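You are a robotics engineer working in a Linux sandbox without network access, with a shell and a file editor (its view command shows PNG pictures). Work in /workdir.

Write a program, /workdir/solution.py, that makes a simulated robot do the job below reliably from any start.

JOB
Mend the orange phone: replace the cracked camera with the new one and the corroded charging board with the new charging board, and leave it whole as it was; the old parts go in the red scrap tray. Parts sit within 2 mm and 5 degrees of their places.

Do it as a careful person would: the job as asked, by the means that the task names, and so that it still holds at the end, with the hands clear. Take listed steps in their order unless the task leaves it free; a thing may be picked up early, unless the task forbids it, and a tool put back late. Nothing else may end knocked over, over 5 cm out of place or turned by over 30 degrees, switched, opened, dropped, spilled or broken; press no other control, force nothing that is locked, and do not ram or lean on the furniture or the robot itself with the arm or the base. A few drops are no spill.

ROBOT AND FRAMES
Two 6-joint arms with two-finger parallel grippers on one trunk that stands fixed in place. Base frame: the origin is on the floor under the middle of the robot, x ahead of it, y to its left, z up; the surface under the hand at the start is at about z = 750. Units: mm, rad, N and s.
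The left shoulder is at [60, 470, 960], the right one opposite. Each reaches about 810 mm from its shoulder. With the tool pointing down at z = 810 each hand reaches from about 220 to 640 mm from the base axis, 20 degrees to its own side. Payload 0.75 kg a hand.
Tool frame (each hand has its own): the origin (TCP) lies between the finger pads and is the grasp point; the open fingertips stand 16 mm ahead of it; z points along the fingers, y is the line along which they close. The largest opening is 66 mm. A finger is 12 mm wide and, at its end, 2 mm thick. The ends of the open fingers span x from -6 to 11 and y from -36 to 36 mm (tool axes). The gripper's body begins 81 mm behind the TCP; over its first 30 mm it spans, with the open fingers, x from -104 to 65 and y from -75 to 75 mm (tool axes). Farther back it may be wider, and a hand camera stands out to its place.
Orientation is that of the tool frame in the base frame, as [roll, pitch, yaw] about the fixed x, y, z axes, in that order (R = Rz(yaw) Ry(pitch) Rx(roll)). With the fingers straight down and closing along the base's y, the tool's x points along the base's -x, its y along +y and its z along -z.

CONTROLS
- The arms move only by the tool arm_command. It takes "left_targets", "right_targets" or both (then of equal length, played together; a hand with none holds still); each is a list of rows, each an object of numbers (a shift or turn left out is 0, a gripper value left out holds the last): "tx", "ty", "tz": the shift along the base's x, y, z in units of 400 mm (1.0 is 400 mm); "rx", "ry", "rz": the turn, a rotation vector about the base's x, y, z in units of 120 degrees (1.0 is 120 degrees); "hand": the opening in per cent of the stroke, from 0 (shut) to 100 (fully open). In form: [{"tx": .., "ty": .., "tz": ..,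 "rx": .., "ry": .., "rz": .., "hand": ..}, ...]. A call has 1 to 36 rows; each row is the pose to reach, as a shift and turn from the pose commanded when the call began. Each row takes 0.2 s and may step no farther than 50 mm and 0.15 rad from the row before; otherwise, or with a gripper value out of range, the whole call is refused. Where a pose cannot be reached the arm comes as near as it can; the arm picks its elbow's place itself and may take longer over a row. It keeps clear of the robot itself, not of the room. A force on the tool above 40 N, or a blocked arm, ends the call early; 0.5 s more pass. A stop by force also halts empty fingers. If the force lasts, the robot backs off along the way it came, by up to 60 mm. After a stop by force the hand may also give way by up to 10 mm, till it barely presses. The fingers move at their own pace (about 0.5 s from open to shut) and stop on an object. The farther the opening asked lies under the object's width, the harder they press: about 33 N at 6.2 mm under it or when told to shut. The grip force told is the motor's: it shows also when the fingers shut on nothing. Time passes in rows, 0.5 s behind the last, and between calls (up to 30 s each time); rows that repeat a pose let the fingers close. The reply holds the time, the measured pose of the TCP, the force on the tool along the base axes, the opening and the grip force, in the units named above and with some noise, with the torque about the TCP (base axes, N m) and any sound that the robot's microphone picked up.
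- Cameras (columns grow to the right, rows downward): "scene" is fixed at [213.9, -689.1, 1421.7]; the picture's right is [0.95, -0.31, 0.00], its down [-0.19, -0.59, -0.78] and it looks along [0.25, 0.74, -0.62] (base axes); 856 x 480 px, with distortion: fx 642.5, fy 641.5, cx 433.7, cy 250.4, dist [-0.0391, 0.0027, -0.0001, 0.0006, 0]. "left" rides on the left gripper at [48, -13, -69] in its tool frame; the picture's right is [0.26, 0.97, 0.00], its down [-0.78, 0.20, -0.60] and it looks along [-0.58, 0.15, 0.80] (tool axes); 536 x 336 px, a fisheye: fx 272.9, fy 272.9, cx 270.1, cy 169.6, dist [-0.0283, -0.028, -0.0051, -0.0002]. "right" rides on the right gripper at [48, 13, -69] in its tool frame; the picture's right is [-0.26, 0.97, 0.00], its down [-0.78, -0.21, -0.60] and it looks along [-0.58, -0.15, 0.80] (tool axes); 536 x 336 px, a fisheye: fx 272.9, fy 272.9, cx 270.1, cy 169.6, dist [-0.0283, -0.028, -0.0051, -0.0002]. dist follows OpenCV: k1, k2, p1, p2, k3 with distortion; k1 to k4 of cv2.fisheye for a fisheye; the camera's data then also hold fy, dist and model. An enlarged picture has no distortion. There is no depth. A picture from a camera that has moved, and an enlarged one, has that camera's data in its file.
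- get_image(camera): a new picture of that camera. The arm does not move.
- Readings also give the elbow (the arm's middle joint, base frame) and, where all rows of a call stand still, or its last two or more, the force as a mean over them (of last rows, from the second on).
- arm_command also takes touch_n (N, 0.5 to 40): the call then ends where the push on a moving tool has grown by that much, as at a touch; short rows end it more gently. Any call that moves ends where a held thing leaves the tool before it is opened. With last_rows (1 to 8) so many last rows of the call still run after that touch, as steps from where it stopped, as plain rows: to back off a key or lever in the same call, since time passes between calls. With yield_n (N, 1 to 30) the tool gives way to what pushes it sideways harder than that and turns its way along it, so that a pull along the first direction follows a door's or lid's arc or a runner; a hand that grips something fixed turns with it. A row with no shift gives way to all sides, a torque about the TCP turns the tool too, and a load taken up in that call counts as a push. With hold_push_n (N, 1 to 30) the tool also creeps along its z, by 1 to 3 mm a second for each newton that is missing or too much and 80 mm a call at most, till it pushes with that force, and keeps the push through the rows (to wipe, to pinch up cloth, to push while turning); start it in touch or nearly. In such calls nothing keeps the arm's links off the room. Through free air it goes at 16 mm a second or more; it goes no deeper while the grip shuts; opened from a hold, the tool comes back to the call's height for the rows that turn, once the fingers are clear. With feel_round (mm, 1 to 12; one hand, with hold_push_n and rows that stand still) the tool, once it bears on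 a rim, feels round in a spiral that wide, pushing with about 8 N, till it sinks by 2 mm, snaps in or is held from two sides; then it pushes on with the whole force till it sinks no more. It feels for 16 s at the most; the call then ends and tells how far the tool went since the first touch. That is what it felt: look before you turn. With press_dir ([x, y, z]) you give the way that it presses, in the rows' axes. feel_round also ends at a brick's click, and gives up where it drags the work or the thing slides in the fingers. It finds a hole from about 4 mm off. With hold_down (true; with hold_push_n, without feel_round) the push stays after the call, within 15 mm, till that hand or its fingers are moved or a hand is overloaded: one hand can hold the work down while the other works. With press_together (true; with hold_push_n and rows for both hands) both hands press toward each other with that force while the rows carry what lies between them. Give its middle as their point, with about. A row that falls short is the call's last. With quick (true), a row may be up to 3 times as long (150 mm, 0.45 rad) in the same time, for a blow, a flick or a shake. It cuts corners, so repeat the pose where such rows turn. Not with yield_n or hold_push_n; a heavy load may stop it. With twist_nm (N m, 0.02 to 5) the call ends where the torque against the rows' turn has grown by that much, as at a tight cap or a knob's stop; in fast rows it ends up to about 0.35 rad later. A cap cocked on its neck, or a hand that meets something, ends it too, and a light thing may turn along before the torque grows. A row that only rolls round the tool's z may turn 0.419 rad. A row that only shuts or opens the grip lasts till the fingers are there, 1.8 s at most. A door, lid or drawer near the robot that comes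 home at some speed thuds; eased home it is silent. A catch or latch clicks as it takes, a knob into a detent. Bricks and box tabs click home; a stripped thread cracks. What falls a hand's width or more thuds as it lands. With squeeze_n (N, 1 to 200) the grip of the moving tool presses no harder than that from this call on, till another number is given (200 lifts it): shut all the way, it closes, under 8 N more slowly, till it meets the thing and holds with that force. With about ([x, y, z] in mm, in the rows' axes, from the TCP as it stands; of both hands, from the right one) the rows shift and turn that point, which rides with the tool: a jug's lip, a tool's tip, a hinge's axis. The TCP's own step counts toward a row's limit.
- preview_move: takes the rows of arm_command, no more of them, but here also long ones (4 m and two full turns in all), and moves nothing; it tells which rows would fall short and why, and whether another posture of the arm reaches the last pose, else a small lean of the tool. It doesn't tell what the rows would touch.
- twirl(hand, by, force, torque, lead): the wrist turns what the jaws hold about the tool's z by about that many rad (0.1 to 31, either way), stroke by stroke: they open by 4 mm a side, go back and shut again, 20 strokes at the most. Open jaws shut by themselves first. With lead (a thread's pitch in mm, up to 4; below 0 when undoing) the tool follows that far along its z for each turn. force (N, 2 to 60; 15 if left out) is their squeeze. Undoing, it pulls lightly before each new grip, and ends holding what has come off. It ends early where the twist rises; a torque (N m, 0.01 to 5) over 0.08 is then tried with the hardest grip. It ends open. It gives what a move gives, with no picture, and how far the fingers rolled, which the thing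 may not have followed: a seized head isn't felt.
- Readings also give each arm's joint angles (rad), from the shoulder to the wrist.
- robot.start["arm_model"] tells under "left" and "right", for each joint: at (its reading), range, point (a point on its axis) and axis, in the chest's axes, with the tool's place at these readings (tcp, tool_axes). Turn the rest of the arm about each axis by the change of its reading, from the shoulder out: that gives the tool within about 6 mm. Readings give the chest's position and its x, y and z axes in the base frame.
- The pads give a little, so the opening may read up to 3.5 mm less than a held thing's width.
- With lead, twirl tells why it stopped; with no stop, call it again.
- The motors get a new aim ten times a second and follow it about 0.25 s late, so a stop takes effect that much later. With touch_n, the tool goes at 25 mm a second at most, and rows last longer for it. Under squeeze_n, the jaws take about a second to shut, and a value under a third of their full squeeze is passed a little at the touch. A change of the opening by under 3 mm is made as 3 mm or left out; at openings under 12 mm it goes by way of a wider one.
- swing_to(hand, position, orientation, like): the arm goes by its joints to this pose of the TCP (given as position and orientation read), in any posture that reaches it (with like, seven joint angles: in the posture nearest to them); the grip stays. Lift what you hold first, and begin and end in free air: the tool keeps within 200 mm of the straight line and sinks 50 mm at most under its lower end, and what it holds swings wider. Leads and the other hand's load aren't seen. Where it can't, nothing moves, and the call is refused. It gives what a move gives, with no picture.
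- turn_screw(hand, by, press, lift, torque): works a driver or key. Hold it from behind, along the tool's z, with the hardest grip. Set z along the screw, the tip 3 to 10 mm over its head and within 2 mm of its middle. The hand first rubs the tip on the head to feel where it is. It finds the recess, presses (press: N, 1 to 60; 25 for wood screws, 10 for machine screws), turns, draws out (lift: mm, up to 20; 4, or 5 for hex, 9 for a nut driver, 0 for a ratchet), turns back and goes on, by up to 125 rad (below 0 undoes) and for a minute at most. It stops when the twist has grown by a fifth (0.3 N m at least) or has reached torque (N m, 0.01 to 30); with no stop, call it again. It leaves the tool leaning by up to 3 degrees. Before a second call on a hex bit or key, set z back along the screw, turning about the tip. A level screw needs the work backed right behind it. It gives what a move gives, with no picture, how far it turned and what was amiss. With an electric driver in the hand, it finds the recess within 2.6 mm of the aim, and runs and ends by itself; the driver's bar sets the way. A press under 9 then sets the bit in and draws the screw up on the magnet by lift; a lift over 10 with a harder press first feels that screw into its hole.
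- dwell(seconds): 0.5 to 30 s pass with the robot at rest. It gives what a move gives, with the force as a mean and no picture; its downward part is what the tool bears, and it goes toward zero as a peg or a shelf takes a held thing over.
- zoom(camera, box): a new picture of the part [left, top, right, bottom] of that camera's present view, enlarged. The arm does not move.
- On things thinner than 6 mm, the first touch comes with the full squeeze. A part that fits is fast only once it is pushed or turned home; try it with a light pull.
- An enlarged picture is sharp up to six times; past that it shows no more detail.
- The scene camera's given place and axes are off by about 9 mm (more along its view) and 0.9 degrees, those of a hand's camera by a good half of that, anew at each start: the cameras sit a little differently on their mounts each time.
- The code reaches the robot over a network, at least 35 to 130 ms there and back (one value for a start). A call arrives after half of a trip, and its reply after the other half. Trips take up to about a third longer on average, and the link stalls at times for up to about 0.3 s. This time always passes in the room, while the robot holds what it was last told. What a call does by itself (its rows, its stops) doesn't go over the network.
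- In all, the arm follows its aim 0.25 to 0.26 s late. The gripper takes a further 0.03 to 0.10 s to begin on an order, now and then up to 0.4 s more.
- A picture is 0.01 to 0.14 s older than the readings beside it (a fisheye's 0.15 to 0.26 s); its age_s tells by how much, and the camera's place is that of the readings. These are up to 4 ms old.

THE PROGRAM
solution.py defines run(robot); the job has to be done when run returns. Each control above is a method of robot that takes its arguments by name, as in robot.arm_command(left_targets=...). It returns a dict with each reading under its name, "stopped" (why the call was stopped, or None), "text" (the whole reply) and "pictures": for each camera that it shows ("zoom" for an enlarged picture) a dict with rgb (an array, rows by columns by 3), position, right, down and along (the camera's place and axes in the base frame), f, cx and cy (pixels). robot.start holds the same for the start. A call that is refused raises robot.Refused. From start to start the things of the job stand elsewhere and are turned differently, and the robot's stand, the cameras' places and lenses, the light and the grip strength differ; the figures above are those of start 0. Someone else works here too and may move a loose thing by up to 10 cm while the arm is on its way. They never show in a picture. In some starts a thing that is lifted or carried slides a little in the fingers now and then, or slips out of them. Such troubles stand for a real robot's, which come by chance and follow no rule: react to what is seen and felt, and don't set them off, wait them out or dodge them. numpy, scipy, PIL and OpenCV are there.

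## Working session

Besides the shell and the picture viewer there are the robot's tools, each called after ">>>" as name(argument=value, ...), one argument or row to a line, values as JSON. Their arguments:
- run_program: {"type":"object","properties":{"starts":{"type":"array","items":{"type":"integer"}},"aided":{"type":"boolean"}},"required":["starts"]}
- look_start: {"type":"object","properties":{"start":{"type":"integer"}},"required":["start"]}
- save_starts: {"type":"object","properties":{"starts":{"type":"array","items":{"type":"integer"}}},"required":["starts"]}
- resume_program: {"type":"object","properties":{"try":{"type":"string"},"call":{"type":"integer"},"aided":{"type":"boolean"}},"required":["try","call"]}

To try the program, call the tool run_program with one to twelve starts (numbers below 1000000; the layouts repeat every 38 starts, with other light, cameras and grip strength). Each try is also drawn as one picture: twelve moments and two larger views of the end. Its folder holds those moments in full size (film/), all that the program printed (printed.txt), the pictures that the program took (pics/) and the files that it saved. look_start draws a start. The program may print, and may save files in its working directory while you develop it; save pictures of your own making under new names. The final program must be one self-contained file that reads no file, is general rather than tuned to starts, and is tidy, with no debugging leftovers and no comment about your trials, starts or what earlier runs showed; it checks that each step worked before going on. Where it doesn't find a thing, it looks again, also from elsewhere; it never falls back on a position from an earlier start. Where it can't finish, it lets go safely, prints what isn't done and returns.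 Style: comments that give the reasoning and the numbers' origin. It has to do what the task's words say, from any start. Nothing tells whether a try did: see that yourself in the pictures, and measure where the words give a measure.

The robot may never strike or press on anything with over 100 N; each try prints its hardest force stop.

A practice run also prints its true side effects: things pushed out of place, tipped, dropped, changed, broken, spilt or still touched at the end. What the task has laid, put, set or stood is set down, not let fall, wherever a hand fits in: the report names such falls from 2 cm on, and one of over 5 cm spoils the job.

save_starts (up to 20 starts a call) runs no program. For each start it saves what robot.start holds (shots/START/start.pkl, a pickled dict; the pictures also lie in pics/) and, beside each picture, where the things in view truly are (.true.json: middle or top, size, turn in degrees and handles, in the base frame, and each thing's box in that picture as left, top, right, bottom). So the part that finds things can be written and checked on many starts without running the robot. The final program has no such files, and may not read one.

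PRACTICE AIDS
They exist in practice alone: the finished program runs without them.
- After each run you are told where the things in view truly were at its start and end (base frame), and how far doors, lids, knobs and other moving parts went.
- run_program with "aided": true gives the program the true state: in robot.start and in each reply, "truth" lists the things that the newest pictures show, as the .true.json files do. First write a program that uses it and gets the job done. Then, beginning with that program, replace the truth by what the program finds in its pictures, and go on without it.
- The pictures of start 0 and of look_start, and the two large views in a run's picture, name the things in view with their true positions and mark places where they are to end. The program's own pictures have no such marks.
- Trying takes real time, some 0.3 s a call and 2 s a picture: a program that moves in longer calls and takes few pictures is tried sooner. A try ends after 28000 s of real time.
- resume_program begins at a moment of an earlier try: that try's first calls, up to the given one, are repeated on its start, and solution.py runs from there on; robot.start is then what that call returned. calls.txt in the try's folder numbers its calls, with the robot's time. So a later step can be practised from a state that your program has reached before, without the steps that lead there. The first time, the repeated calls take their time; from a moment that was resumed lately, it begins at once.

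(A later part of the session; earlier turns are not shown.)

```bash
cd /workdir; ls; wc -l src/*.py dev/*.py; cat src/a_head.py src/b_model.py
```

```text
dev
pics
runs
shots
solution.py
src
start0
   80 src/a_head.py
   30 src/b_model.py
  250 src/c_vision.py
  201 src/d_arm.py
   27 src/e_hand.py
   44 dev/base.py
   11 dev/build.py
   55 dev/fingerba.py
   69 dev/harness.py
   25 dev/kin.py
  588 dev/lib.py
   11 dev/mont.py
   14 dev/plot.py
   85 dev/vis.py
   24 dev/x1.py
 1514 total
"""Mend the orange phone."""
import cv2
import numpy as np
from scipy.optimize import least_squares
from scipy.spatial.transform import Rotation


class Trouble(Exception):
    """A step did not work and could not be put right."""


# ---------------------------------------------------------------- poses

inv = np.linalg.inv
norm = np.linalg.norm
DEG = np.pi / 180
DOWN = np.diag([-1.0, 1.0, -1.0])  # tool axes with the fingers straight down


def rot(vector):
    return cv2.Rodrigues(np.array(vector, float))[0]


def rotvec(matrix):
    return Rotation.from_matrix(matrix[:3, :3]).as_rotvec()


def pose(place=(0, 0, 0), axes=np.eye(3)):
    matrix = np.eye(4)
    matrix[:3, :3], matrix[:3, 3] = axes, place
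    return matrix


def flat(x, y, z, yaw=0.0):
    return pose((x, y, z), rot((0, 0, yaw)))


def small(six):
    """The pose for a shift and a rotation vector."""
    return pose(six[:3], rot(six[3:]))


def six(matrix):
    return np.r_[matrix[:3, 3], rotvec(matrix)]


def gap(goal, now):
    """Shift and turn from one pose to another, in the axes that both are given in."""
    return np.r_[goal[:3, 3] - now[:3, 3], rotvec(goal[:3, :3] @ now[:3, :3].T)]


def shifted(start, by):
    """The pose moved by a shift (and a turn about its own origin)."""
    by = np.r_[by, 0, 0, 0][:6]
    return pose(start[:3, 3] + by[:3], rot(by[3:]) @ start[:3, :3])


def carry(matrix, points):
    return np.asarray(points, float) @ matrix[:3, :3].T + matrix[:3, 3]


def yaw_of(matrix):
    return np.arctan2(matrix[1, 0], matrix[0, 0])


def tilt_of(matrix):
    return np.arccos(np.clip(matrix[2, 2], -1, 1))


def unit(vectors):
    return vectors / np.maximum(norm(vectors, axis=-1, keepdims=True), 1e-9)


def spread(mm, degrees):
    """Standard deviations of a pose: one or three values each for shift and turn."""
    return np.r_[np.broadcast_to(mm, 3), np.broadcast_to(degrees, 3) * DEG].astype(float)


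def note(*what):  #DEV
    pass  #DEV


# ---------------------------------------------------------------- what the things look like

GRID = 25.0  # the mat's squares
STROKE = 66.0
TIP = 16.0  # the fingertips' place along the tool's z


def finger_edges(opening):
    """The fingers' outline as the hand camera sees it: tip, far side and back, by triangulation."""
    edges = []
    for side in (-1, 1):
        def point(x, y, z):
            return x, side * (opening / 2 + y), z
        lines = [(point(8.16, 0, TIP), point(-1.94, 0, TIP)),
                 (point(-1.94, 0, TIP), point(-14.73, 3.55, -20)),
                 (point(12.69, 15.1, -10), point(8.16, 1.28, TIP))]
        edges += [Edges.line(*line[::-side], (-1, -1, -1), pitch) for line, pitch in zip(lines, (0.4, 1.0, 1.0))]
    return Edges.join(edges)


def grid_edges(phase, middle, half):
    lines = []
    for k in (0, 1):
        first = phase[k] + GRID * np.ceil((middle[k] - half - phase[k]) / GRID)
        for place in np.arange(first, middle[k] + half, GRID):
            ends = np.array([[place, middle[1 - k] - half, 0], [place, middle[1 - k] + half, 0]])
            lines.append(Edges.line(*(ends[:, [1, 0, 2]] if k else ends), [np.nan] * 3, 4.0))
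    return Edges.join(lines)
```

```bash
cd /workdir; cat src/c_vision.py
```

```text
# ---------------------------------------------------------------- vision

def tone(rgb):
    """Colours on a scale on which an edge is about as strong in shade as in light."""
    return np.log(np.asarray(rgb, np.float32) + 25)


class View:
    """An enlarged picture (a pinhole view) and, once it is known, the camera's pose."""

    def __init__(self, picture):
        self.rgb = np.ascontiguousarray(picture["rgb"])
        self.f = picture["f"]
        self.centre = np.array([picture["cx"], picture["cy"]])
        axes = np.c_[picture["right"], picture["down"], picture["along"]]
        self.pose = pose(picture["position"], Rotation.from_matrix(axes).as_matrix())
        self.soft = cv2.GaussianBlur(self.rgb.astype(np.float32), (0, 0), 0.8)

    def pixels(self, points):
        """Project points that are given in the camera's frame."""
        return self.centre + self.f * points[..., :2] / np.maximum(points[..., 2:], 1e-3)

    def rays(self, pixels):
        return np.concatenate([(pixels - self.centre) / self.f, np.ones_like(pixels[..., :1])], -1)

    def inside(self, pixels, margin):
        return ((pixels > margin) & (pixels < np.array(self.rgb.shape[1::-1]) - 1 - margin)).all(-1)

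    def sample(self, pixels):
        pixels = pixels.astype(np.float32)
        return cv2.remap(self.soft, pixels[..., 0], pixels[..., 1], cv2.INTER_CUBIC,
                         borderMode=cv2.BORDER_REPLICATE)

    def on_plane(self, pixels, z):
        """Where the rays through these pixels meet the level plane at z."""
        rays = self.rays(pixels) @ self.pose[:3, :3].T
        return self.pose[:3, 3] + rays * (z - self.pose[2, 3]) / np.minimum(rays[..., 2:], -1e-3)

    def from_above(self, middle, half, z, step):
        """The picture laid out on the plane at z: colours, points and where it is valid."""
        x, y = np.meshgrid(*(m + np.arange(-h, h + step / 2, step) for m, h in zip(middle, half)))
        points = np.stack([x, y, np.full_like(x, z)], -1)
        pixels = self.pixels(carry(inv(self.pose), points))
        return self.sample(pixels), points, self.inside(pixels, 1)


class Edges:
    """Points on edges, with each edge's direction and the step in tone across it.

    The step is the tone to the right of the direction, as the camera sees it, less the tone to
    its left. Zero stands for a step of any kind, NaN for a thin light line.
    """

    def __init__(self, points=(), along=(), step=()):
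        self.points, self.along, self.step = (np.reshape(a, (-1, 3)) for a in (points, along, step))

    @classmethod
    def line(cls, start, end, step, pitch, trim=0.4):
        start, end = np.array(start, float), np.array(end, float)
        length = norm(end - start)
        count = max(1, int(round((length - 2 * trim) / pitch)))
        trim = min(trim, length / 2)
        places = trim + (np.arange(count) + 0.5) / count * (length - 2 * trim)
        along = unit(end - start)
        return cls(start + places[:, None] * along, np.tile(along, (count, 1)), np.tile(step, (count, 1)))

    @classmethod
    def join(cls, many):
        many = [cls()] + list(many)
        return cls(*(np.vstack([getattr(e, name) for e in many]) for name in ("points", "along", "step")))

    def moved(self, matrix):
        return Edges(carry(matrix, self.points), self.along @ matrix[:3, :3].T, self.step)

    def only(self, chosen):
        return Edges(self.points[chosen], self.along[chosen], self.step[chosen])

    def __len__(self):
        return len(self.points)


PROFILE_STEP = 0.5  # px between the samples of a profile across an edge


def edge_profiles(view, to_camera, edges, reach):
    """Look across each edge in the picture.

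    Returns how well each offset up to reach (px) matches the edge, from 0 to 1, how the edge
    would move across itself with a small change of pose, and the raw response for exact peaks.
    """
    points = carry(to_camera, edges.points)
    pixels = view.pixels(points)
    along = unit(view.pixels(points + 0.01 * edges.along @ to_camera[:3, :3].T) - pixels)
    across = np.c_[-along[:, 1], along[:, 0]]
    offsets = np.arange(-reach - 2, reach + 2.1, PROFILE_STEP)
    line = pixels[:, None] + offsets[None, :, None] * across[:, None]
    colour = sum(view.sample(line + k * along[:, None]) for k in (-1.5, 0, 1.5)) / 3
    # The edge lies where the colour itself changes fastest; brightness only scales that.
    slope = (colour[:, 5:-3] - colour[:, 3:-5]) / (colour.mean(2, keepdims=True)[:, 4:-4] + 25)
    change = tone(colour[:, 8:]) - tone(colour[:, :-8])
    wanted = unit(np.nan_to_num(edges.step))[:, None]
    known = wanted.any(2)
    agrees = np.where(known, (unit(change) * wanted).sum(2), 0.8)
    response = norm(colour[:, 5:-3] - colour[:, 3:-5], axis=2) * (agrees > 0.2)
    strength = norm(slope, axis=2) * np.clip(agrees, 0, 1) ** 2
    strength = strength ** 2 / (strength ** 2 + 0.06 ** 2)  # grain gives steps of about 0.02
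    thin = np.isnan(edges.step[:, 0])
    grey = tone(colour[thin, :, :2].mean(2))
    response[thin] = 2 * grey[:, 4:-4] - grey[:, 8:] - grey[:, :-8]
    flanks = np.clip(grey[:, 4:-4] - np.maximum(grey[:, 8:], grey[:, :-8]), 0, None)
    strength[thin] = flanks ** 2 / (flanks ** 2 + 0.015 ** 2)  # the grid is only 10 % lighter
    strength *= view.inside(line[:, 4:-4], 2)
    slide = np.c_[across, -(across * points[:, :2]).sum(1) / points[:, 2]] * view.f / points[:, 2:]
    return strength, response, slide, pixels


def fit_edges(sightings, sigma, start=np.eye(4), search=True):
    """Find the pose X that lays model edges on the pictures.

    Each sighting is (view, A, edges), where A @ X takes the edges into that camera's frame.
    X is expected within sigma of no change at all. Returns X, the share of the edge points
    that were found and the standard deviations of X.
    """
    sightings = [s for s in sightings if len(s[2])]
    if not sightings:
        return start, 0.0, sigma
    found = start.copy()

    def look(reach):
        parts = []
        for view, ahead, edges in sightings:
            strength, response, slide, pixels = edge_profiles(view, ahead @ found, edges, reach)
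            slide = slide @ ahead[:3, :3]
            jacobian = np.c_[slide, np.cross(carry(found, edges.points), slide)]
            parts.append((strength, response, jacobian, np.isnan(edges.step[:, 0]), pixels))
        strength, response, jacobian, thin, pixels = map(np.concatenate, zip(*parts))
        peak = np.zeros(response.shape, bool)
        peak[:, 1:-1] = (response[:, 1:-1] > response[:, :-2]) & (response[:, 1:-1] >= response[:, 2:])
        return strength * peak, response, jacobian, thin, pixels

    wander = np.percentile(norm(look(1)[2] * sigma, axis=1), 80)  # px
    if search and wander > 1.5:
        reach = int(min(60, 3 * wander + 3))
        strength, _, jacobian, _, _ = look(reach)
        found = small(best_shift(strength, jacobian, sigma, wander)) @ found
    for width in (3, 2, 1.5, 1, 1, 0.8):
        reach = int(2 * width + 2)
        strength, response, jacobian, thin, pixels = look(reach)
        offsets = np.arange(strength.shape[1]) * PROFILE_STEP - reach
        best = np.clip((strength / (1 + (offsets / (1.5 * width)) ** 2)).argmax(1), 1, len(offsets) - 2)
        rows = np.arange(len(best))
        before, top, after = (response[rows, best + k] for k in (-1, 0, 1))
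        miss = offsets[best] + PROFILE_STEP * np.clip(
            0.5 * (after - before) / np.maximum(2 * top - before - after, 1e-6), -1, 1)
        step = np.zeros(6)
        for _ in range(4):
            left = miss - jacobian @ step
            # Neighbouring points share their errors, so each counts as if it were good to 1 px;
            # the grid is printed to 0.15 mm only and counts less still.
            weight = strength[rows, best] / (1 + (left / width) ** 2) ** 2 * np.where(thin, 0.3, 1)
            normal = jacobian.T @ (jacobian * weight[:, None]) + np.diag(sigma ** -2.0)
            step = np.linalg.solve(normal, jacobian.T @ (weight * miss) - six(found) / sigma ** 2)
        found = small(step) @ found
    hit = (strength[rows, best] > 0.3) & (abs(left) < 1.2)
    note("fit", sightings, pixels, hit, left)  #DEV
    return found, hit.mean(), np.sqrt(np.diag(inv(normal)))


def best_shift(strength, jacobian, sigma, wander):
    """The small change of pose that most edge points vote for, sought from coarse to fine."""
    chance = np.random.default_rng(0)
    keep = chance.permutation(len(strength))[:400]
    strength, jacobian = strength[keep].astype(np.float32), jacobian[keep]
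    middle = strength.shape[1] // 2
    rows = np.arange(len(strength))
    tries = np.vstack([np.zeros(6), chance.normal(size=(3000, 6)) * sigma * 1.3])
    blur = max(wander / 3, 1.5)
    while True:
        radius = int(2 * blur / PROFILE_STEP)
        padded = np.pad(strength, ((0, 0), (radius, radius)))
        votes = np.max([padded[:, k:k + strength.shape[1]] / (1 + ((k - radius) * PROFILE_STEP / blur) ** 2)
                        for k in range(2 * radius + 1)], 0)
        votes -= votes.mean(1, keepdims=True)  # a point among many edges tells little
        shape = np.linalg.cholesky(inv(jacobian.T @ jacobian / len(rows) / blur ** 2 * 8 + np.diag(sigma ** -2.0)))
        for _ in range(3):
            places = np.clip(np.rint(tries @ jacobian.T / PROFILE_STEP).astype(int) + middle, 0, 2 * middle)
            score = votes[rows, places].mean(1) - 0.004 * ((tries / sigma) ** 2).sum(1)
            best = tries[np.argsort(-score)[:40]]
            tries = np.vstack([best, np.repeat(best, 25, 0) + chance.normal(size=(1000, 6)) @ shape.T])
        if blur <= 1.5:
            return best[0]
        blur = max(blur / 2, 1.5)


def is_mat(rgb):
    red, green, blue = np.moveaxis(rgb + 4.0, -1, 0)
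    return (blue > 1.18 * red) & (green > 1.12 * red) & (green > 0.62 * blue) & (blue > 50)


def grid_points(view):
    """Points on the mat's light lines: pixels, the direction across the line, and weights."""
    mat = cv2.erode(is_mat(view.soft).astype(np.uint8), np.ones((7, 7), np.uint8)) > 0
    if mat.sum() < 5000:
        return None
    grey = cv2.GaussianBlur(tone(view.rgb[..., :2].mean(2)), (0, 0), 1.3)
    gx, gy = (cv2.Sobel(grey, cv2.CV_32F, *order) / 8 for order in ((1, 0), (0, 1)))
    xx, yy, xy = (cv2.Sobel(grey, cv2.CV_32F, *order) / 4 for order in ((2, 0), (0, 2), (1, 1)))
    ridge = np.maximum(np.hypot((xx - yy) / 2, xy) - (xx + yy) / 2, 0) * mat
    angle = np.arctan2(*(cv2.GaussianBlur(-a * ridge, (0, 0), 3) for a in (2 * xy, xx - yy))) / 2
    nx, ny = np.cos(angle), np.sin(angle)
    bend = -(xx * nx * nx + 2 * xy * nx * ny + yy * ny * ny)
    offset = (gx * nx + gy * ny) / np.maximum(bend, 1e-9)
    grain = 1.48 * np.median(abs(bend[mat]))
    on = mat & (bend > 2.5 * grain) & (abs(offset) < 0.55)
    across = np.c_[nx[on], ny[on]]
    return np.argwhere(on)[:, ::-1] + offset[on, None] * across, across, np.minimum(bend[on] / grain, 8) / 8


def pose_over_grid(view, guess):
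    """The camera's pose over the mat, up to whole squares, from a guess within some 15 degrees.

    The lines' directions give the camera's axes, their spacing its height, their phase its place.
    """
    lines = grid_points(view)
    if lines is None or len(lines[0]) < 500:
        return None
    pixels, across, weight = lines
    rays = view.rays(pixels)
    planes = unit(np.cross(rays, np.c_[-across[:, 1], across[:, 0], 0 * weight]))
    axes, rows = guess[:3, :3], np.arange(len(rays))
    for width in (0.3, 0.2, 0.15, 0.1, 0.07, 0.05, 0.04, 0.03, 0.03, 0.02, 0.02):
        normals = planes @ axes.T
        runs = (abs(normals[:, 1]) < abs(normals[:, 0])).astype(int)  # 0: along x, 1: along y
        miss = normals[rows, runs]
        jacobian = np.cross(normals, np.eye(3)[runs])
        trust = weight / (1 + (miss / width) ** 2) ** 2
        axes = rot(-np.linalg.solve(jacobian.T @ (jacobian * trust[:, None]) + 1e-3 * np.eye(3),
                                    jacobian.T @ (trust * miss))) @ axes
    rays = rays @ axes.T
    trust = trust * (rays[:, 2] < -0.45)
    place = (rays[:, :2] / -np.minimum(rays[:, 2:], -0.1))[rows, 1 - runs]
    heights = guess[2, 3] * np.exp(np.arange(-0.25, 0.25, 0.002))
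    waves = trust * np.exp(2j * np.pi * heights[:, None] * place / GRID)
    sums = np.stack([waves[:, runs == k].sum(1) for k in (1, 0)], 1)
    best = abs(sums).sum(1).argmax()
    if abs(sums[best]).sum() < 0.5 * trust.sum():
        return None
    return pose([*(-np.angle(sums[best]) / (2 * np.pi) * GRID), heights[best]], axes)
```

```bash
cd /workdir; cat src/d_arm.py src/e_hand.py
```

```text
# ---------------------------------------------------------------- arm

JOINTS = [0, 1, 3, 4, 5, 6]  # of the seven readings; the third is no joint
STIFFNESS = np.array([50, 300, 260, 12, 42, 14]) * 1e3  # N mm / rad, from presses on the mat
# A joint moves only while its aim lies outside this band (rad) round it, measured by small steps.
BAND = np.array([6, 12, 10, 20, 4, 8]) * 1e-3
SCATTER = np.array([0.7, 1.0, 1.2, 2.0, 1.2, 2.0]) * 1e-3  # rad by which a step misses (stick-slip)
ELBOW_LEAST = 0.5  # rad; the elbow is straight at 0.2, and near that it answers poorly
TABLE = 750.0


class Arm:
    """One arm: its kinematics, what its pictures have taught about them, and exact moves.

    Poses are in the station's frame. The readings are some degrees off, which is modelled by
    offsets of the joints, the base and the hand; what is left at the last look is added as it is.
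    """

    def __init__(self, robot, side):
        self.robot, self.side = robot, side
        model, chest = robot.start["arm_model"][side], np.array(robot.start["chest position"])
        self.zero = np.array(model["at"])[JOINTS]
        self.limits = np.array(model["range"])[JOINTS] + [0.05, -0.05]
        self.limits[2, 0] = ELBOW_LEAST
        self.points = np.array(model["point"])[JOINTS] + chest
        self.axes = unit(np.array(model["axis"])[JOINTS])
        self.home = pose(model["tcp"] + chest, Rotation.from_matrix(np.transpose(model["tool_axes"])).as_matrix())
        self.read(robot.start)
        self.aim = self.q.copy()
        self.low, self.high = -BAND - [0, 0.018, 0.008, 0, 0, 0], BAND - [0, 0.018, 0.008, 0, 0, 0]  # it sags
        self.base = flat(0, 0, -TABLE)  # the base frame in the station's frame
        self.errors = np.zeros(18)
        self.rest = np.zeros(6)
        self.looks = []
        camera = View(robot.start["pictures"][side]).pose
        self.mount = inv(self.reading) @ camera
        self.heard = []

    # -- kinematics

    def forward(self, q):
        """The tool's pose in the base frame by the readings q, and its Jacobian."""
        motion, points, axes = np.eye(4), [], []
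        for point, axis, angle in zip(self.points, self.axes, q - self.zero):
            points.append(carry(motion, point))
            axes.append(motion[:3, :3] @ axis)
            turn = rot(axis * angle)
            motion = motion @ pose(point - turn @ point, turn)
        tool = motion @ self.home
        return tool, np.vstack([np.cross(axes, tool[:3, 3] - np.array(points)).T, np.transpose(axes)])

    def modelled(self, q, errors):
        tool, jacobian = self.forward(q + errors[:6])
        base = small(errors[6:12]) @ self.base
        return base @ tool @ small(errors[12:]), np.kron(np.eye(2), base[:3, :3]) @ jacobian

    def truly(self, q):
        tool, jacobian = self.modelled(q, self.errors)
        return shifted(tool, self.rest), jacobian

    @property
    def tool(self):
        return self.truly(self.q)[0]

    def solve(self, goal, q=None, model=None):
        """The readings at which the tool is at goal; None if the arm does not reach it."""
        q = np.array(self.q if q is None else q)
        if model is None:
            model, q[2] = self.truly, max(q[2], ELBOW_LEAST)
        scale = np.array([1, 1, 1, 200, 200, 200])
        for _ in range(40):
            tool, jacobian = model(q)
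            miss, jacobian = gap(goal, tool) * scale, jacobian * scale[:, None]
            if norm(miss) < 0.01:
                return q
            step = np.linalg.solve(jacobian.T @ jacobian + np.eye(6), jacobian.T @ miss)
            q += step * min(1, 0.2 / abs(step).max())
        return None

    def reaches(self, goal):
        q = self.solve(goal)
        return q is not None and bool(((q > self.limits[:, 0]) & (q < self.limits[:, 1])).all())

    def learn(self, tool):
        """Take in that the tool is now seen to be at this pose."""
        fresh = all(abs(q - self.q).max() > 0.06 for q, _ in self.looks)
        if fresh:
            self.looks = self.looks[-24:] + [(self.q.copy(), tool)]
            expected = np.r_[np.array([2, 1, 1, 5, 3, 5]) * DEG, spread((15, 15, 5), (0.3, 0.3, 2)), spread(3, 1)]

            def misses(scaled):
                return np.concatenate([gap(seen, self.modelled(q, scaled * expected)[0]) / spread(0.5, 0.15)
                                       for q, seen in self.looks] + [scaled])
            self.errors = least_squares(misses, self.errors / expected, max_nfev=4).x * expected
        self.rest = gap(tool, self.modelled(self.q, self.errors)[0])

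    # -- calls

    def read(self, reply):
        side = self.side
        axes = Rotation.from_euler("xyz", reply[side + "_orientation"]).as_matrix()
        self.reading = pose(reply[side + "_position"], axes)
        # The pose is told ten times as finely as the angles, so they are worked back from it.
        rough = np.array(reply[side + "_joint angles"])[JOINTS]
        q = self.solve(self.reading, rough, self.forward)
        self.q = rough if q is None else q
        self.force = np.array(reply[side + "_wrist_force"])
        self.opening = reply[side + "_opening"]
        self.grip = reply[side + "_finger_force"]

    def swing(self, goal):
        """Go to a pose of the base frame by the joints, after which the aim is known exactly."""
        angles = Rotation.from_matrix(goal[:3, :3]).as_euler("xyz")
        self.read(self.robot.swing_to(hand=self.side, position=goal[:3, 3].tolist(), orientation=angles.tolist()))
        self.aim = self.solve(goal, self.q, self.forward)

    def send(self, aims, opening=None, **options):
        """Play one row for each of these aims (joint angles). False if the call was cut short."""
        for first in range(0, len(aims), 36):
            start, rows = self.forward(self.aim)[0], []
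            for aim in aims[first:first + 36]:
                change = gap(self.forward(aim)[0], start) / spread(400, 120)
                rows.append(dict(zip(("tx", "ty", "tz", "rx", "ry", "rz"), change.tolist())))
                if opening is not None:
                    rows[-1]["hand"] = float(np.clip(100 * opening / STROKE, 0, 100))
            reply = self.robot.arm_command(**{self.side + "_targets": rows}, **options)
            self.read(reply)
            self.aim = aim.copy()
            self.heard.append(reply["text"])
            if reply["stopped"] or "out of reach" in reply["text"]:
                note("stopped", reply["stopped"], reply["text"])  #DEV
                self.aim = self.q + (self.low + self.high) / 2
                return False
        return True

    def fingers(self, opening, **options):
        self.send([self.aim] * 3, opening, **options)

    # -- exact moves

    def follow(self, path, opening=None, hold=2):
        """Go along these readings, with each joint's aim leading it by its friction band."""
        before, aims = self.q.copy(), []
        way = np.zeros(6)
        for last, q in zip([before] + path, path):
            way = np.where(abs(q - last) > 1e-4, np.sign(q - last), way)
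            lead = np.where(way > 0, self.high, np.where(way < 0, self.low, (self.low + self.high) / 2))
            if not aims and len(path) > 1:
                aims.append(last + lead)  # take up the slack first, so that the path is straight
            aims.append(q + lead)
        # Ending in the middle of the bands leaves no joint about to slip.
        if not self.send(aims + [aims[-1]] * hold + [path[-1] + (self.low + self.high) / 2], opening):
            return False
        lag = path[-1] - self.q
        travel = abs(path[-1] - before)
        change = lag * np.where(travel > 0.004, 0.8, 0.5) * (way != 0)
        far = np.clip(travel / 0.1, 0, 1)  # a new posture shifts both edges of the band
        self.high = self.high + change * np.where(way > 0, 1, far)
        self.low = self.low + change * np.where(way < 0, 1, far)
        excess = (self.high - self.low) - np.clip(self.high - self.low, 0.5 * BAND, 5 * BAND)
        self.high, self.low = self.high - excess * (way < 0), self.low + excess * (way > 0)
        note("follow", way * travel, lag, self.low, self.high)  #DEV
        return True

    def move(self, *goals, pace=25.0, opening=None):
        """Go along straight lines through these poses, pace mm a row."""
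        path, now, q = [], self.tool, self.q
        for goal in goals:
            change = gap(goal, now)
            count = int(np.ceil(max(norm(change[:3]) / pace, norm(change[3:]) / 0.08, 1)))
            for k in range(1, count + 1):
                q = self.solve(shifted(now, change * k / count), q)
                if q is None or q[2] < ELBOW_LEAST - 0.15:
                    raise Trouble("a place is out of the arm's reach")
                path.append(q)
            now = goal
        return self.follow(path, opening)

    def settle(self, goal, within, tries=8):
        """Nudge the joints till the tool is within these bounds (mm, rad) of the goal.

        Every joint that is moved misses a little, so as few as will do are moved. The wrist's
        joints, with their short levers, do the finest work.
        """
        for attempt in range(tries + 1):
            tool, jacobian = self.truly(self.q)
            miss, jacobian = gap(goal, tool) / within, jacobian / within[:, None]
            if abs(miss).max() < 1 or attempt == tries:
                note("settle", attempt, miss * within)  #DEV
                return abs(miss).max() < 1
            options = []
            for pattern in range(1, 64):
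                chosen = [j for j in range(6) if pattern >> j & 1]
                step = np.zeros(6)
                step[chosen] = np.linalg.lstsq(jacobian[:, chosen], miss, rcond=None)[0]
                cost = norm(miss - jacobian @ step) ** 2 + norm((jacobian * SCATTER)[:, chosen]) ** 2
                options.append((cost, pattern, step))
            if not self.follow([self.q + min(options)[2]]):
                return False


# ---------------------------------------------------------------- looking with a hand

# Boxes of the hand camera's picture; the fingertips are near column 268, row 105.
WIDE, MIDDLE, CLOSE = [70, 20, 470, 280], [120, 10, 420, 200], [180, 30, 360, 170]


class Hand(Arm):
    def view(self, box):
        view = View(self.robot.zoom(camera=self.side, box=box)["pictures"]["zoom"])
        view.pose = self.tool @ self.mount
        return view

    def calibrate(self):
        """Find where the camera sits on the hand from the outline of the fingers."""
        corner = pose(self.mount[:3, 3])
        ahead = inv(self.mount) @ corner
        sightings = []
        for opening in (40, STROKE):
            self.fingers(opening)
            for box in (WIDE, MIDDLE):
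                sightings.append((self.view(box), ahead, finger_edges(self.opening).moved(inv(corner))))
        found, share, error = fit_edges(sightings, spread((6, 4, 5), 0.5))
        self.mount = inv(ahead @ found @ inv(corner))
        note("mount", self.mount[:3, 3], six(found)[3:] / DEG, share, error[:3], error[3:] / DEG)  #DEV
        return share > 0.6
```

```bash
cd /workdir; cat dev/harness.py dev/build.py dev/x1.py; cat dev/plot.py dev/mont.py; sed -n 1,80p dev/vis.py
```

```text
# ---- development harness
import pickle, time, sys, traceback, io, base64, zlib
np.set_printoptions(precision=2, suppress=True, linewidth=200)
LOG = []; OUT = open('out.txt', 'w'); CALLS = [0]; T0 = time.time()
class Rec:
    def __init__(s, robot): s._r = robot; s.start = robot.start; s.Refused = robot.Refused; LOG.append(('start', {}, robot.start))
    def __getattr__(s, n):
        if n.startswith('__'): raise AttributeError(n)
        f = getattr(s._r, n)
        def g(**kw):
            r = f(**kw); CALLS[0] += 1
            k = dict(r)
            if k.get('pictures'):
                k['pictures'] = {c: dict(p, rgb=cv2.imencode('.png', p['rgb'])[1].tobytes()) for c, p in k['pictures'].items()}
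                r['pictures'][list(r['pictures'])[0]]['call'] = CALLS[0]
            LOG.append((n, kw, k))
            extra = [l for l in r.get('text', '').split('\n') if n not in ('zoom', 'get_image') and not l.startswith(('left_', 'right_', 'chest', 'clock', 'right joints', 'left joints'))]
            if extra or r.get('stopped'): say('   TEXT', r.get('stopped'), extra)
            return r
        return g
def say(*a): print('[%d]' % CALLS[0], *a, file=OUT, flush=True)
_View = View.__init__
def _vinit(s, picture): _View(s, picture); s.call = picture.get('call', 0)
View.__init__ = _vinit
def note(kind, *a):
    if kind == 'fit':
        LOG.append(('fit', [(v.call, len(e)) for v, _, e in a[0]], (a[1].astype(np.float32), a[2], a[3].astype(np.float32))))
    elif kind == 'follow': LOG.append(('follow', CALLS[0], a))
    elif kind == 'settle': LOG.append(('settle', CALLS[0], a)); say('      settle', a[0], a[1][:3], a[1][3:] / DEG)
    elif kind == 'view': LOG.append(('view', a[0].call, a[0].pose.copy(), *a[1:]))
    elif kind == 'stopped': say('   STOPPED', a[0])
    elif kind == 'checkpoint': checkpoint(*a)
    else: say(kind, *a)
class _P(pickle.Pickler):
    def persistent_id(s, o): return 'robot' if isinstance(o, Rec) else None
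def checkpoint(job, name):
    def plain(o):
        if isinstance(o, Rec): return ('@robot',)
        if isinstance(o, View): return None
        if type(o).__name__ in ('Arm', 'Hand', 'Job', 'Part'): return ('@obj', type(o).__name__, id(o), {k: plain(v) for k, v in vars(o).items()} if id(o) not in seen and not seen.add(id(o)) else None)
        if type(o).__name__ in ('Shape',): return ('@shape', o.name)
        if isinstance(o, dict): return {k: plain(v) for k, v in o.items()}
        if isinstance(o, list): return [plain(v) for v in o]
        return o
    seen = set()
    pickle.dump(plain(job), open('ck_%d.pkl' % CALLS[0], 'wb')); say('CHECKPOINT', name)
def restore(blob, robot):
    made = {}
    def build(o):
        if isinstance(o, tuple) and o and isinstance(o[0], str):
            if o[0] == '@robot': return robot
            if o[0] == '@shape': return SHAPES[o[1]]
            if o[0] == '@obj':
                if o[2] not in made: made[o[2]] = object.__new__(globals()[o[1]])
                if o[3] is not None: vars(made[o[2]]).update({k: build(v) for k, v in o[3].items()})
                return made[o[2]]
        if isinstance(o, dict): return {k: build(v) for k, v in o.items()}
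        if isinstance(o, list): return [build(v) for v in o]
        return o
    return build(pickle.loads(zlib.decompress(base64.b64decode(blob))))
def run(robot):
    robot = Rec(robot)
    try: experiment(robot)
    except Exception as e:
        say(traceback.format_exc()); print('EXC', repr(e))
    finally:
        pickle.dump([e for e in LOG], open('log.pkl', 'wb')); say('real time %.0f' % (time.time() - T0))
"""build.py final | build.py EXPERIMENT.py [checkpoint.pkl]"""
import sys,glob,re,base64,zlib
src=''.join(open(f).read() for f in sorted(glob.glob('/workdir/src/*.py')))
if sys.argv[1]=='final':
    out='\n'.join(l for l in src.split('\n') if not l.endswith('#DEV')); out=re.sub(r'\n{4,}','\n\n\n',out)
else:
    out=src.replace('def run(robot):','def main(robot):')+open('/workdir/dev/harness.py').read()+open(sys.argv[1]).read()
    if len(sys.argv)>2:
        out+='\nSTATE=%r\nCALLS[0]=%s\n'%(base64.b64encode(zlib.compress(open(sys.argv[2],'rb').read())),re.search(r'ck_(\d+)',sys.argv[2]).group(1))
open('/workdir/solution.py','w').write(out); open('/workdir/dev/lib.py','w').write(src)
compile(out,'solution.py','exec')
def experiment(robot):
    L=Hand(robot,'left'); A=Hand(robot,'right')
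    L.swing(pose((300,300,1050),DOWN))
    A.swing(pose((400,-220,900),DOWN))
    A.calibrate()
    c=[t for t in robot.start['truth'] if t['name']=='phone back'][0]['centre']
    A.base=flat(-c[0],-c[1],-750); PH=np.array([-2.5,12.4])
    def look(box=WIDE,first=False):
        v=A.view(box)
        if first:
            p=pose_over_grid(v,v.pose); p[:2,3]+=PH; p[:2,3]+=np.round((v.pose[:2,3]-p[:2,3])/25)*25; v.pose=p
        tool=v.pose@inv(A.mount)
        e=grid_edges(PH,tool[:2,3],110); px=v.pixels(carry(inv(v.pose),e.points)); k=v.inside(px,5)
        k[k]=is_mat(v.sample(px[k][None])[0]); e=e.only(k).moved(inv(tool))
        X,share,err=fit_edges([(v,inv(A.mount),e)],spread(1.5,.5))
        tool=tool@inv(X); g=gap(tool,A.tool); say('look',tool[:3,3],'corr',g[:3],g[3:]/DEG,share,err[:3]); A.learn(tool); v.pose=tool@A.mount; note('view',v)
    look(first=True)
    for p in ((-40,-100,110),(-40,-50,100),(0,0,90),(0,0,70)):
        A.move(pose(p,DOWN)); look()
    rng=np.random.default_rng(0)
    for i in range(25):
        g=pose(np.array([0,0,70])+rng.normal(size=3)*[2,2,2]*(1 if i%2 else .4),DOWN)
        A.settle(g,spread((.25,.25,.35),(.6,.6,.4)))
        if i%3==0: look()
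import numpy as np, cv2
COL=[(0,0,220),(0,150,0),(220,0,0),(0,160,230),(200,0,200),(150,150,0),(0,0,0),(120,120,120),(80,200,120)]
def plot(Y,title='',w=520,h=200,lim=None,X=None):
    Y=np.asarray(Y,float); Y=Y[:,None] if Y.ndim==1 else Y
    im=np.full((h,w,3),255,np.uint8); lo,hi=lim or (np.nanmin(Y),np.nanmax(Y)+1e-9)
    X=np.arange(len(Y)) if X is None else np.asarray(X,float)
    fx=lambda x:35+(x-X.min())/(np.ptp(X)+1e-9)*(w-42); fy=lambda y:h-8-(y-lo)/(hi-lo)*(h-22)
    st=10**np.floor(np.log10((hi-lo)/2)); st*=2 if (hi-lo)/st>10 else 1
    for y in np.arange(np.ceil(lo/st)*st,hi,st):
        cv2.line(im,(35,int(fy(y))),(w,int(fy(y))),(215,)*3); cv2.putText(im,'%.3g'%y if abs(y)>1e-9 else '0',(0,int(fy(y))+3),0,.33,(0,0,0))
    for j in range(Y.shape[1]):
        P=np.c_[fx(X),np.clip(fy(Y[:,j]),-50,h+50)].astype(np.int32); cv2.polylines(im,[P],False,COL[j%9],1,cv2.LINE_AA)
        for p in P: cv2.circle(im,tuple(int(v) for v in p),1,COL[j%9],-1)
    cv2.putText(im,title,(40,11),0,.4,(0,0,0)); return im
import sys,cv2,numpy as np
# mont.py out cols scale files...
out,cols,sc=sys.argv[1],int(sys.argv[2]),float(sys.argv[3])
ims=[]
for f in sys.argv[4:]:
    im=cv2.imread(f); im=cv2.resize(im,None,fx=sc,fy=sc,interpolation=cv2.INTER_AREA if sc<1 else cv2.INTER_CUBIC)
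    cv2.putText(im,f.split('/')[-1][:-4],(3,12),0,0.4,(0,255,255),1); ims.append(im)
h=max(i.shape[0] for i in ims); w=max(i.shape[1] for i in ims)
ims=[cv2.copyMakeBorder(i,0,h-i.shape[0],0,w-i.shape[1],0) for i in ims]
while len(ims)%cols: ims.append(np.zeros_like(ims[0]))
cv2.imwrite(out,np.vstack([np.hstack(ims[i:i+cols]) for i in range(0,len(ims),cols)]))
import numpy as np, cv2, pickle, json
from scipy.spatial.transform import Rotation as Rot
np.set_printoptions(precision=2,suppress=True,linewidth=200)
def rv(v): return Rot.from_rotvec(np.asarray(v,float)).as_matrix()
def lg(R): return Rot.from_matrix(R).as_rotvec()
def T(R=np.eye(3),p=(0,0,0)):
    M=np.eye(4); M[:3,:3]=R; M[:3,3]=p; return M
inv=np.linalg.inv
def ap(M,P): return np.asarray(P,float)@M[:3,:3].T+M[:3,3]
class Pic:
    def __init__(s,d):
        s.rgb=d['rgb']; s.f,s.cx,s.cy=d['f'],d['cx'],d['cy']
        s.nom=T(Rot.from_matrix(np.c_[d['right'],d['down'],d['along']]).as_matrix(),d['position']); s.pose=s.nom.copy()
    def proj(s,P,pose=None):
        Q=ap(inv(s.pose if pose is None else pose),P); z=np.maximum(Q[...,2],1e-3)
        return np.stack([s.cx+s.f*Q[...,0]/z,s.cy+s.f*Q[...,1]/z],-1)
    def ray(s,uv):
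        uv=np.asarray(uv,float); return np.stack([(uv[...,0]-s.cx)/s.f,(uv[...,1]-s.cy)/s.f,np.ones(uv.shape[:-1])],-1)
    def hit(s,uv,z):
        d=s.ray(uv)@s.pose[:3,:3].T; return s.pose[:3,3]+d*((z-s.pose[2,3])/d[...,2])[...,None]
    def rect(s,x0,x1,y0,y1,z,k,ticks=0):
        X,Y=np.meshgrid(np.arange(x0,x1,1/k),np.arange(y1,y0,-1/k)); uv=s.proj(np.stack([X,Y,np.full_like(X,z)],-1)).astype(np.float32)
        im=cv2.remap(np.ascontiguousarray(s.rgb[:,:,::-1]),uv[...,0],uv[...,1],cv2.INTER_CUBIC)
        if ticks:
            for x in np.arange(np.ceil(x0/ticks)*ticks,x1,ticks):
                u=int(round((x-x0)*k)); cv2.line(im,(u,0),(u,6),(0,255,255)); cv2.putText(im,'%g'%x,(u-8,16),0,.33,(0,255,255))
                for y in np.arange(np.ceil(y0/ticks)*ticks,y1,ticks): cv2.circle(im,(u,int(round((y1-y)*k))),1,(0,255,255),-1)
            for y in np.arange(np.ceil(y0/ticks)*ticks,y1,ticks):
                v=int(round((y1-y)*k)); cv2.line(im,(0,v),(6,v),(0,255,255)); cv2.putText(im,'%g'%y,(8,v+3),0,.33,(0,255,255))
        return im
def load(run):
    L=pickle.load(open(f'runs/{run}/log.pkl','rb')); out=[]; last=L[0][2]
    for n,kw,r in L:
        if 'right_position' in r and n!='tag': last=r
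        if n=='zoom':
            p=Pic(r['pictures']['zoom']); p.read=last; p.tag=None; p.camera=kw['camera']; out.append(p)
        if n=='tag' and out: out[-1].tag=kw; out[-1].extra=r
    return out
def tool(r,side='right'): return T(Rot.from_euler('xyz',r[side+'_orientation']).as_matrix(),r[side+'_position'])
from scipy.optimize import least_squares
def mat_mask(rgb):
    f=cv2.GaussianBlur(rgb.astype(np.float32),(0,0),1.0)+4
    r,g,b=f[...,0],f[...,1],f[...,2]
    m=(b>1.18*r)&(g>1.12*r)&(g>0.62*b)&(b>50)
    return cv2.erode(m.astype(np.uint8),np.ones((7,7),np.uint8))>0
def ridges(rgb,sig=1.3):
    g=np.log(rgb[...,:2].astype(np.float32)@np.float32([.65,.35])+8)
    g=cv2.GaussianBlur(g,(0,0),sig)
    D=lambda a,b: cv2.Sobel(g,cv2.CV_32F,a,b,ksize=3)
    gx,gy,xx,yy,xy=D(1,0)/8,D(0,1)/8,D(2,0)/4,D(0,2)/4,D(1,1)/4
    lam=(xx+yy)/2-np.hypot((xx-yy)/2,xy)
    m=mat_mask(rgb); w=m*1.0
    a=0.5*np.arctan2(-2*cv2.GaussianBlur(xy*np.maximum(-lam,0)*np.float32(w),(0,0),3),-cv2.GaussianBlur((xx-yy)*np.maximum(-lam,0)*np.float32(w),(0,0),3))
    nx,ny=np.cos(a),np.sin(a)
    l=xx*nx*nx+2*xy*nx*ny+yy*ny*ny
    t=-(gx*nx+gy*ny)/np.minimum(l,-1e-9)
    if m.sum()<500: return np.zeros((0,2)),np.zeros((0,2)),np.zeros(0)
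    noise=1.48*np.median(abs(l[m]))
    k=m&(-l>2.5*noise)&(abs(t)<0.55)
    v,u=np.nonzero(k)
    return np.c_[u+(t*nx)[k],v+(t*ny)[k]],np.c_[nx[k],ny[k]],np.minimum(-l[k]/noise,8)/8
PITCH=25.0; ZM=750.3
def grid_fit(p,origin=None,verbose=False):
    uv,n,w=ridges(p.rgb); r=p.ray(uv); N=np.cross(r,np.c_[-n[:,1],n[:,0],0*w]); N/=np.linalg.norm(N,axis=1)[:,None]
    R=p.pose[:3,:3].copy()
    for s in (.2,.15,.1,.07,.05,.04,.03,.03,.02,.02):
        M=N@R.T; k=(abs(M[:,1])<abs(M[:,0])).astype(int); e=M[np.arange(len(M)),k]
        J=np.cross(M,np.eye(3)[k]); W=w/(1+(e/s)**2)**2
        R=rv(-np.linalg.solve(J.T@(J*W[:,None])+1e-3*np.eye(3),J.T@(W*e)))@R
    k=1-k; d=r@R.T; s_=(d[:,:2]/-d[:,2:])[np.arange(len(M)),k]; W=W*(d[:,2]<-.45)
    h0=p.pose[2,3]-ZM; best=[]
    for h in h0*np.exp(np.arange(-.25,.25,.003)):
        c=[(W*np.exp(2j*np.pi*s_*h/PITCH))[k==i].sum() for i in (0,1)]; best.append((abs(c[0])+abs(c[1]),h,c))
    sc,h,c=max(best,key=lambda b:b[0]); xy=-np.angle(c)/2/np.pi*PITCH
    pose=T(R,[xy[0],xy[1],ZM+h])   # in grid frame modulo pitch
    for s in (3,2,1.5,1,.7,.5,.5,.5):
        d=r@pose[:3,:3].T; X=pose[:3,3]+d*((ZM-pose[2,3])/d[:,2])[:,None]
        Y=X.copy(); i=np.arange(len(X)); Y[i,k]=np.round(X[i,k]/PITCH)*PITCH
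        Q=ap(inv(pose),Y); e=((p.proj(Y,pose)-uv)*n).sum(1)
        g=np.c_[n*p.f/Q[:,2:],-(n*Q[:,:2]).sum(1)*p.f/Q[:,2]**2]; J=-np.c_[g,np.cross(Q,g)]
```

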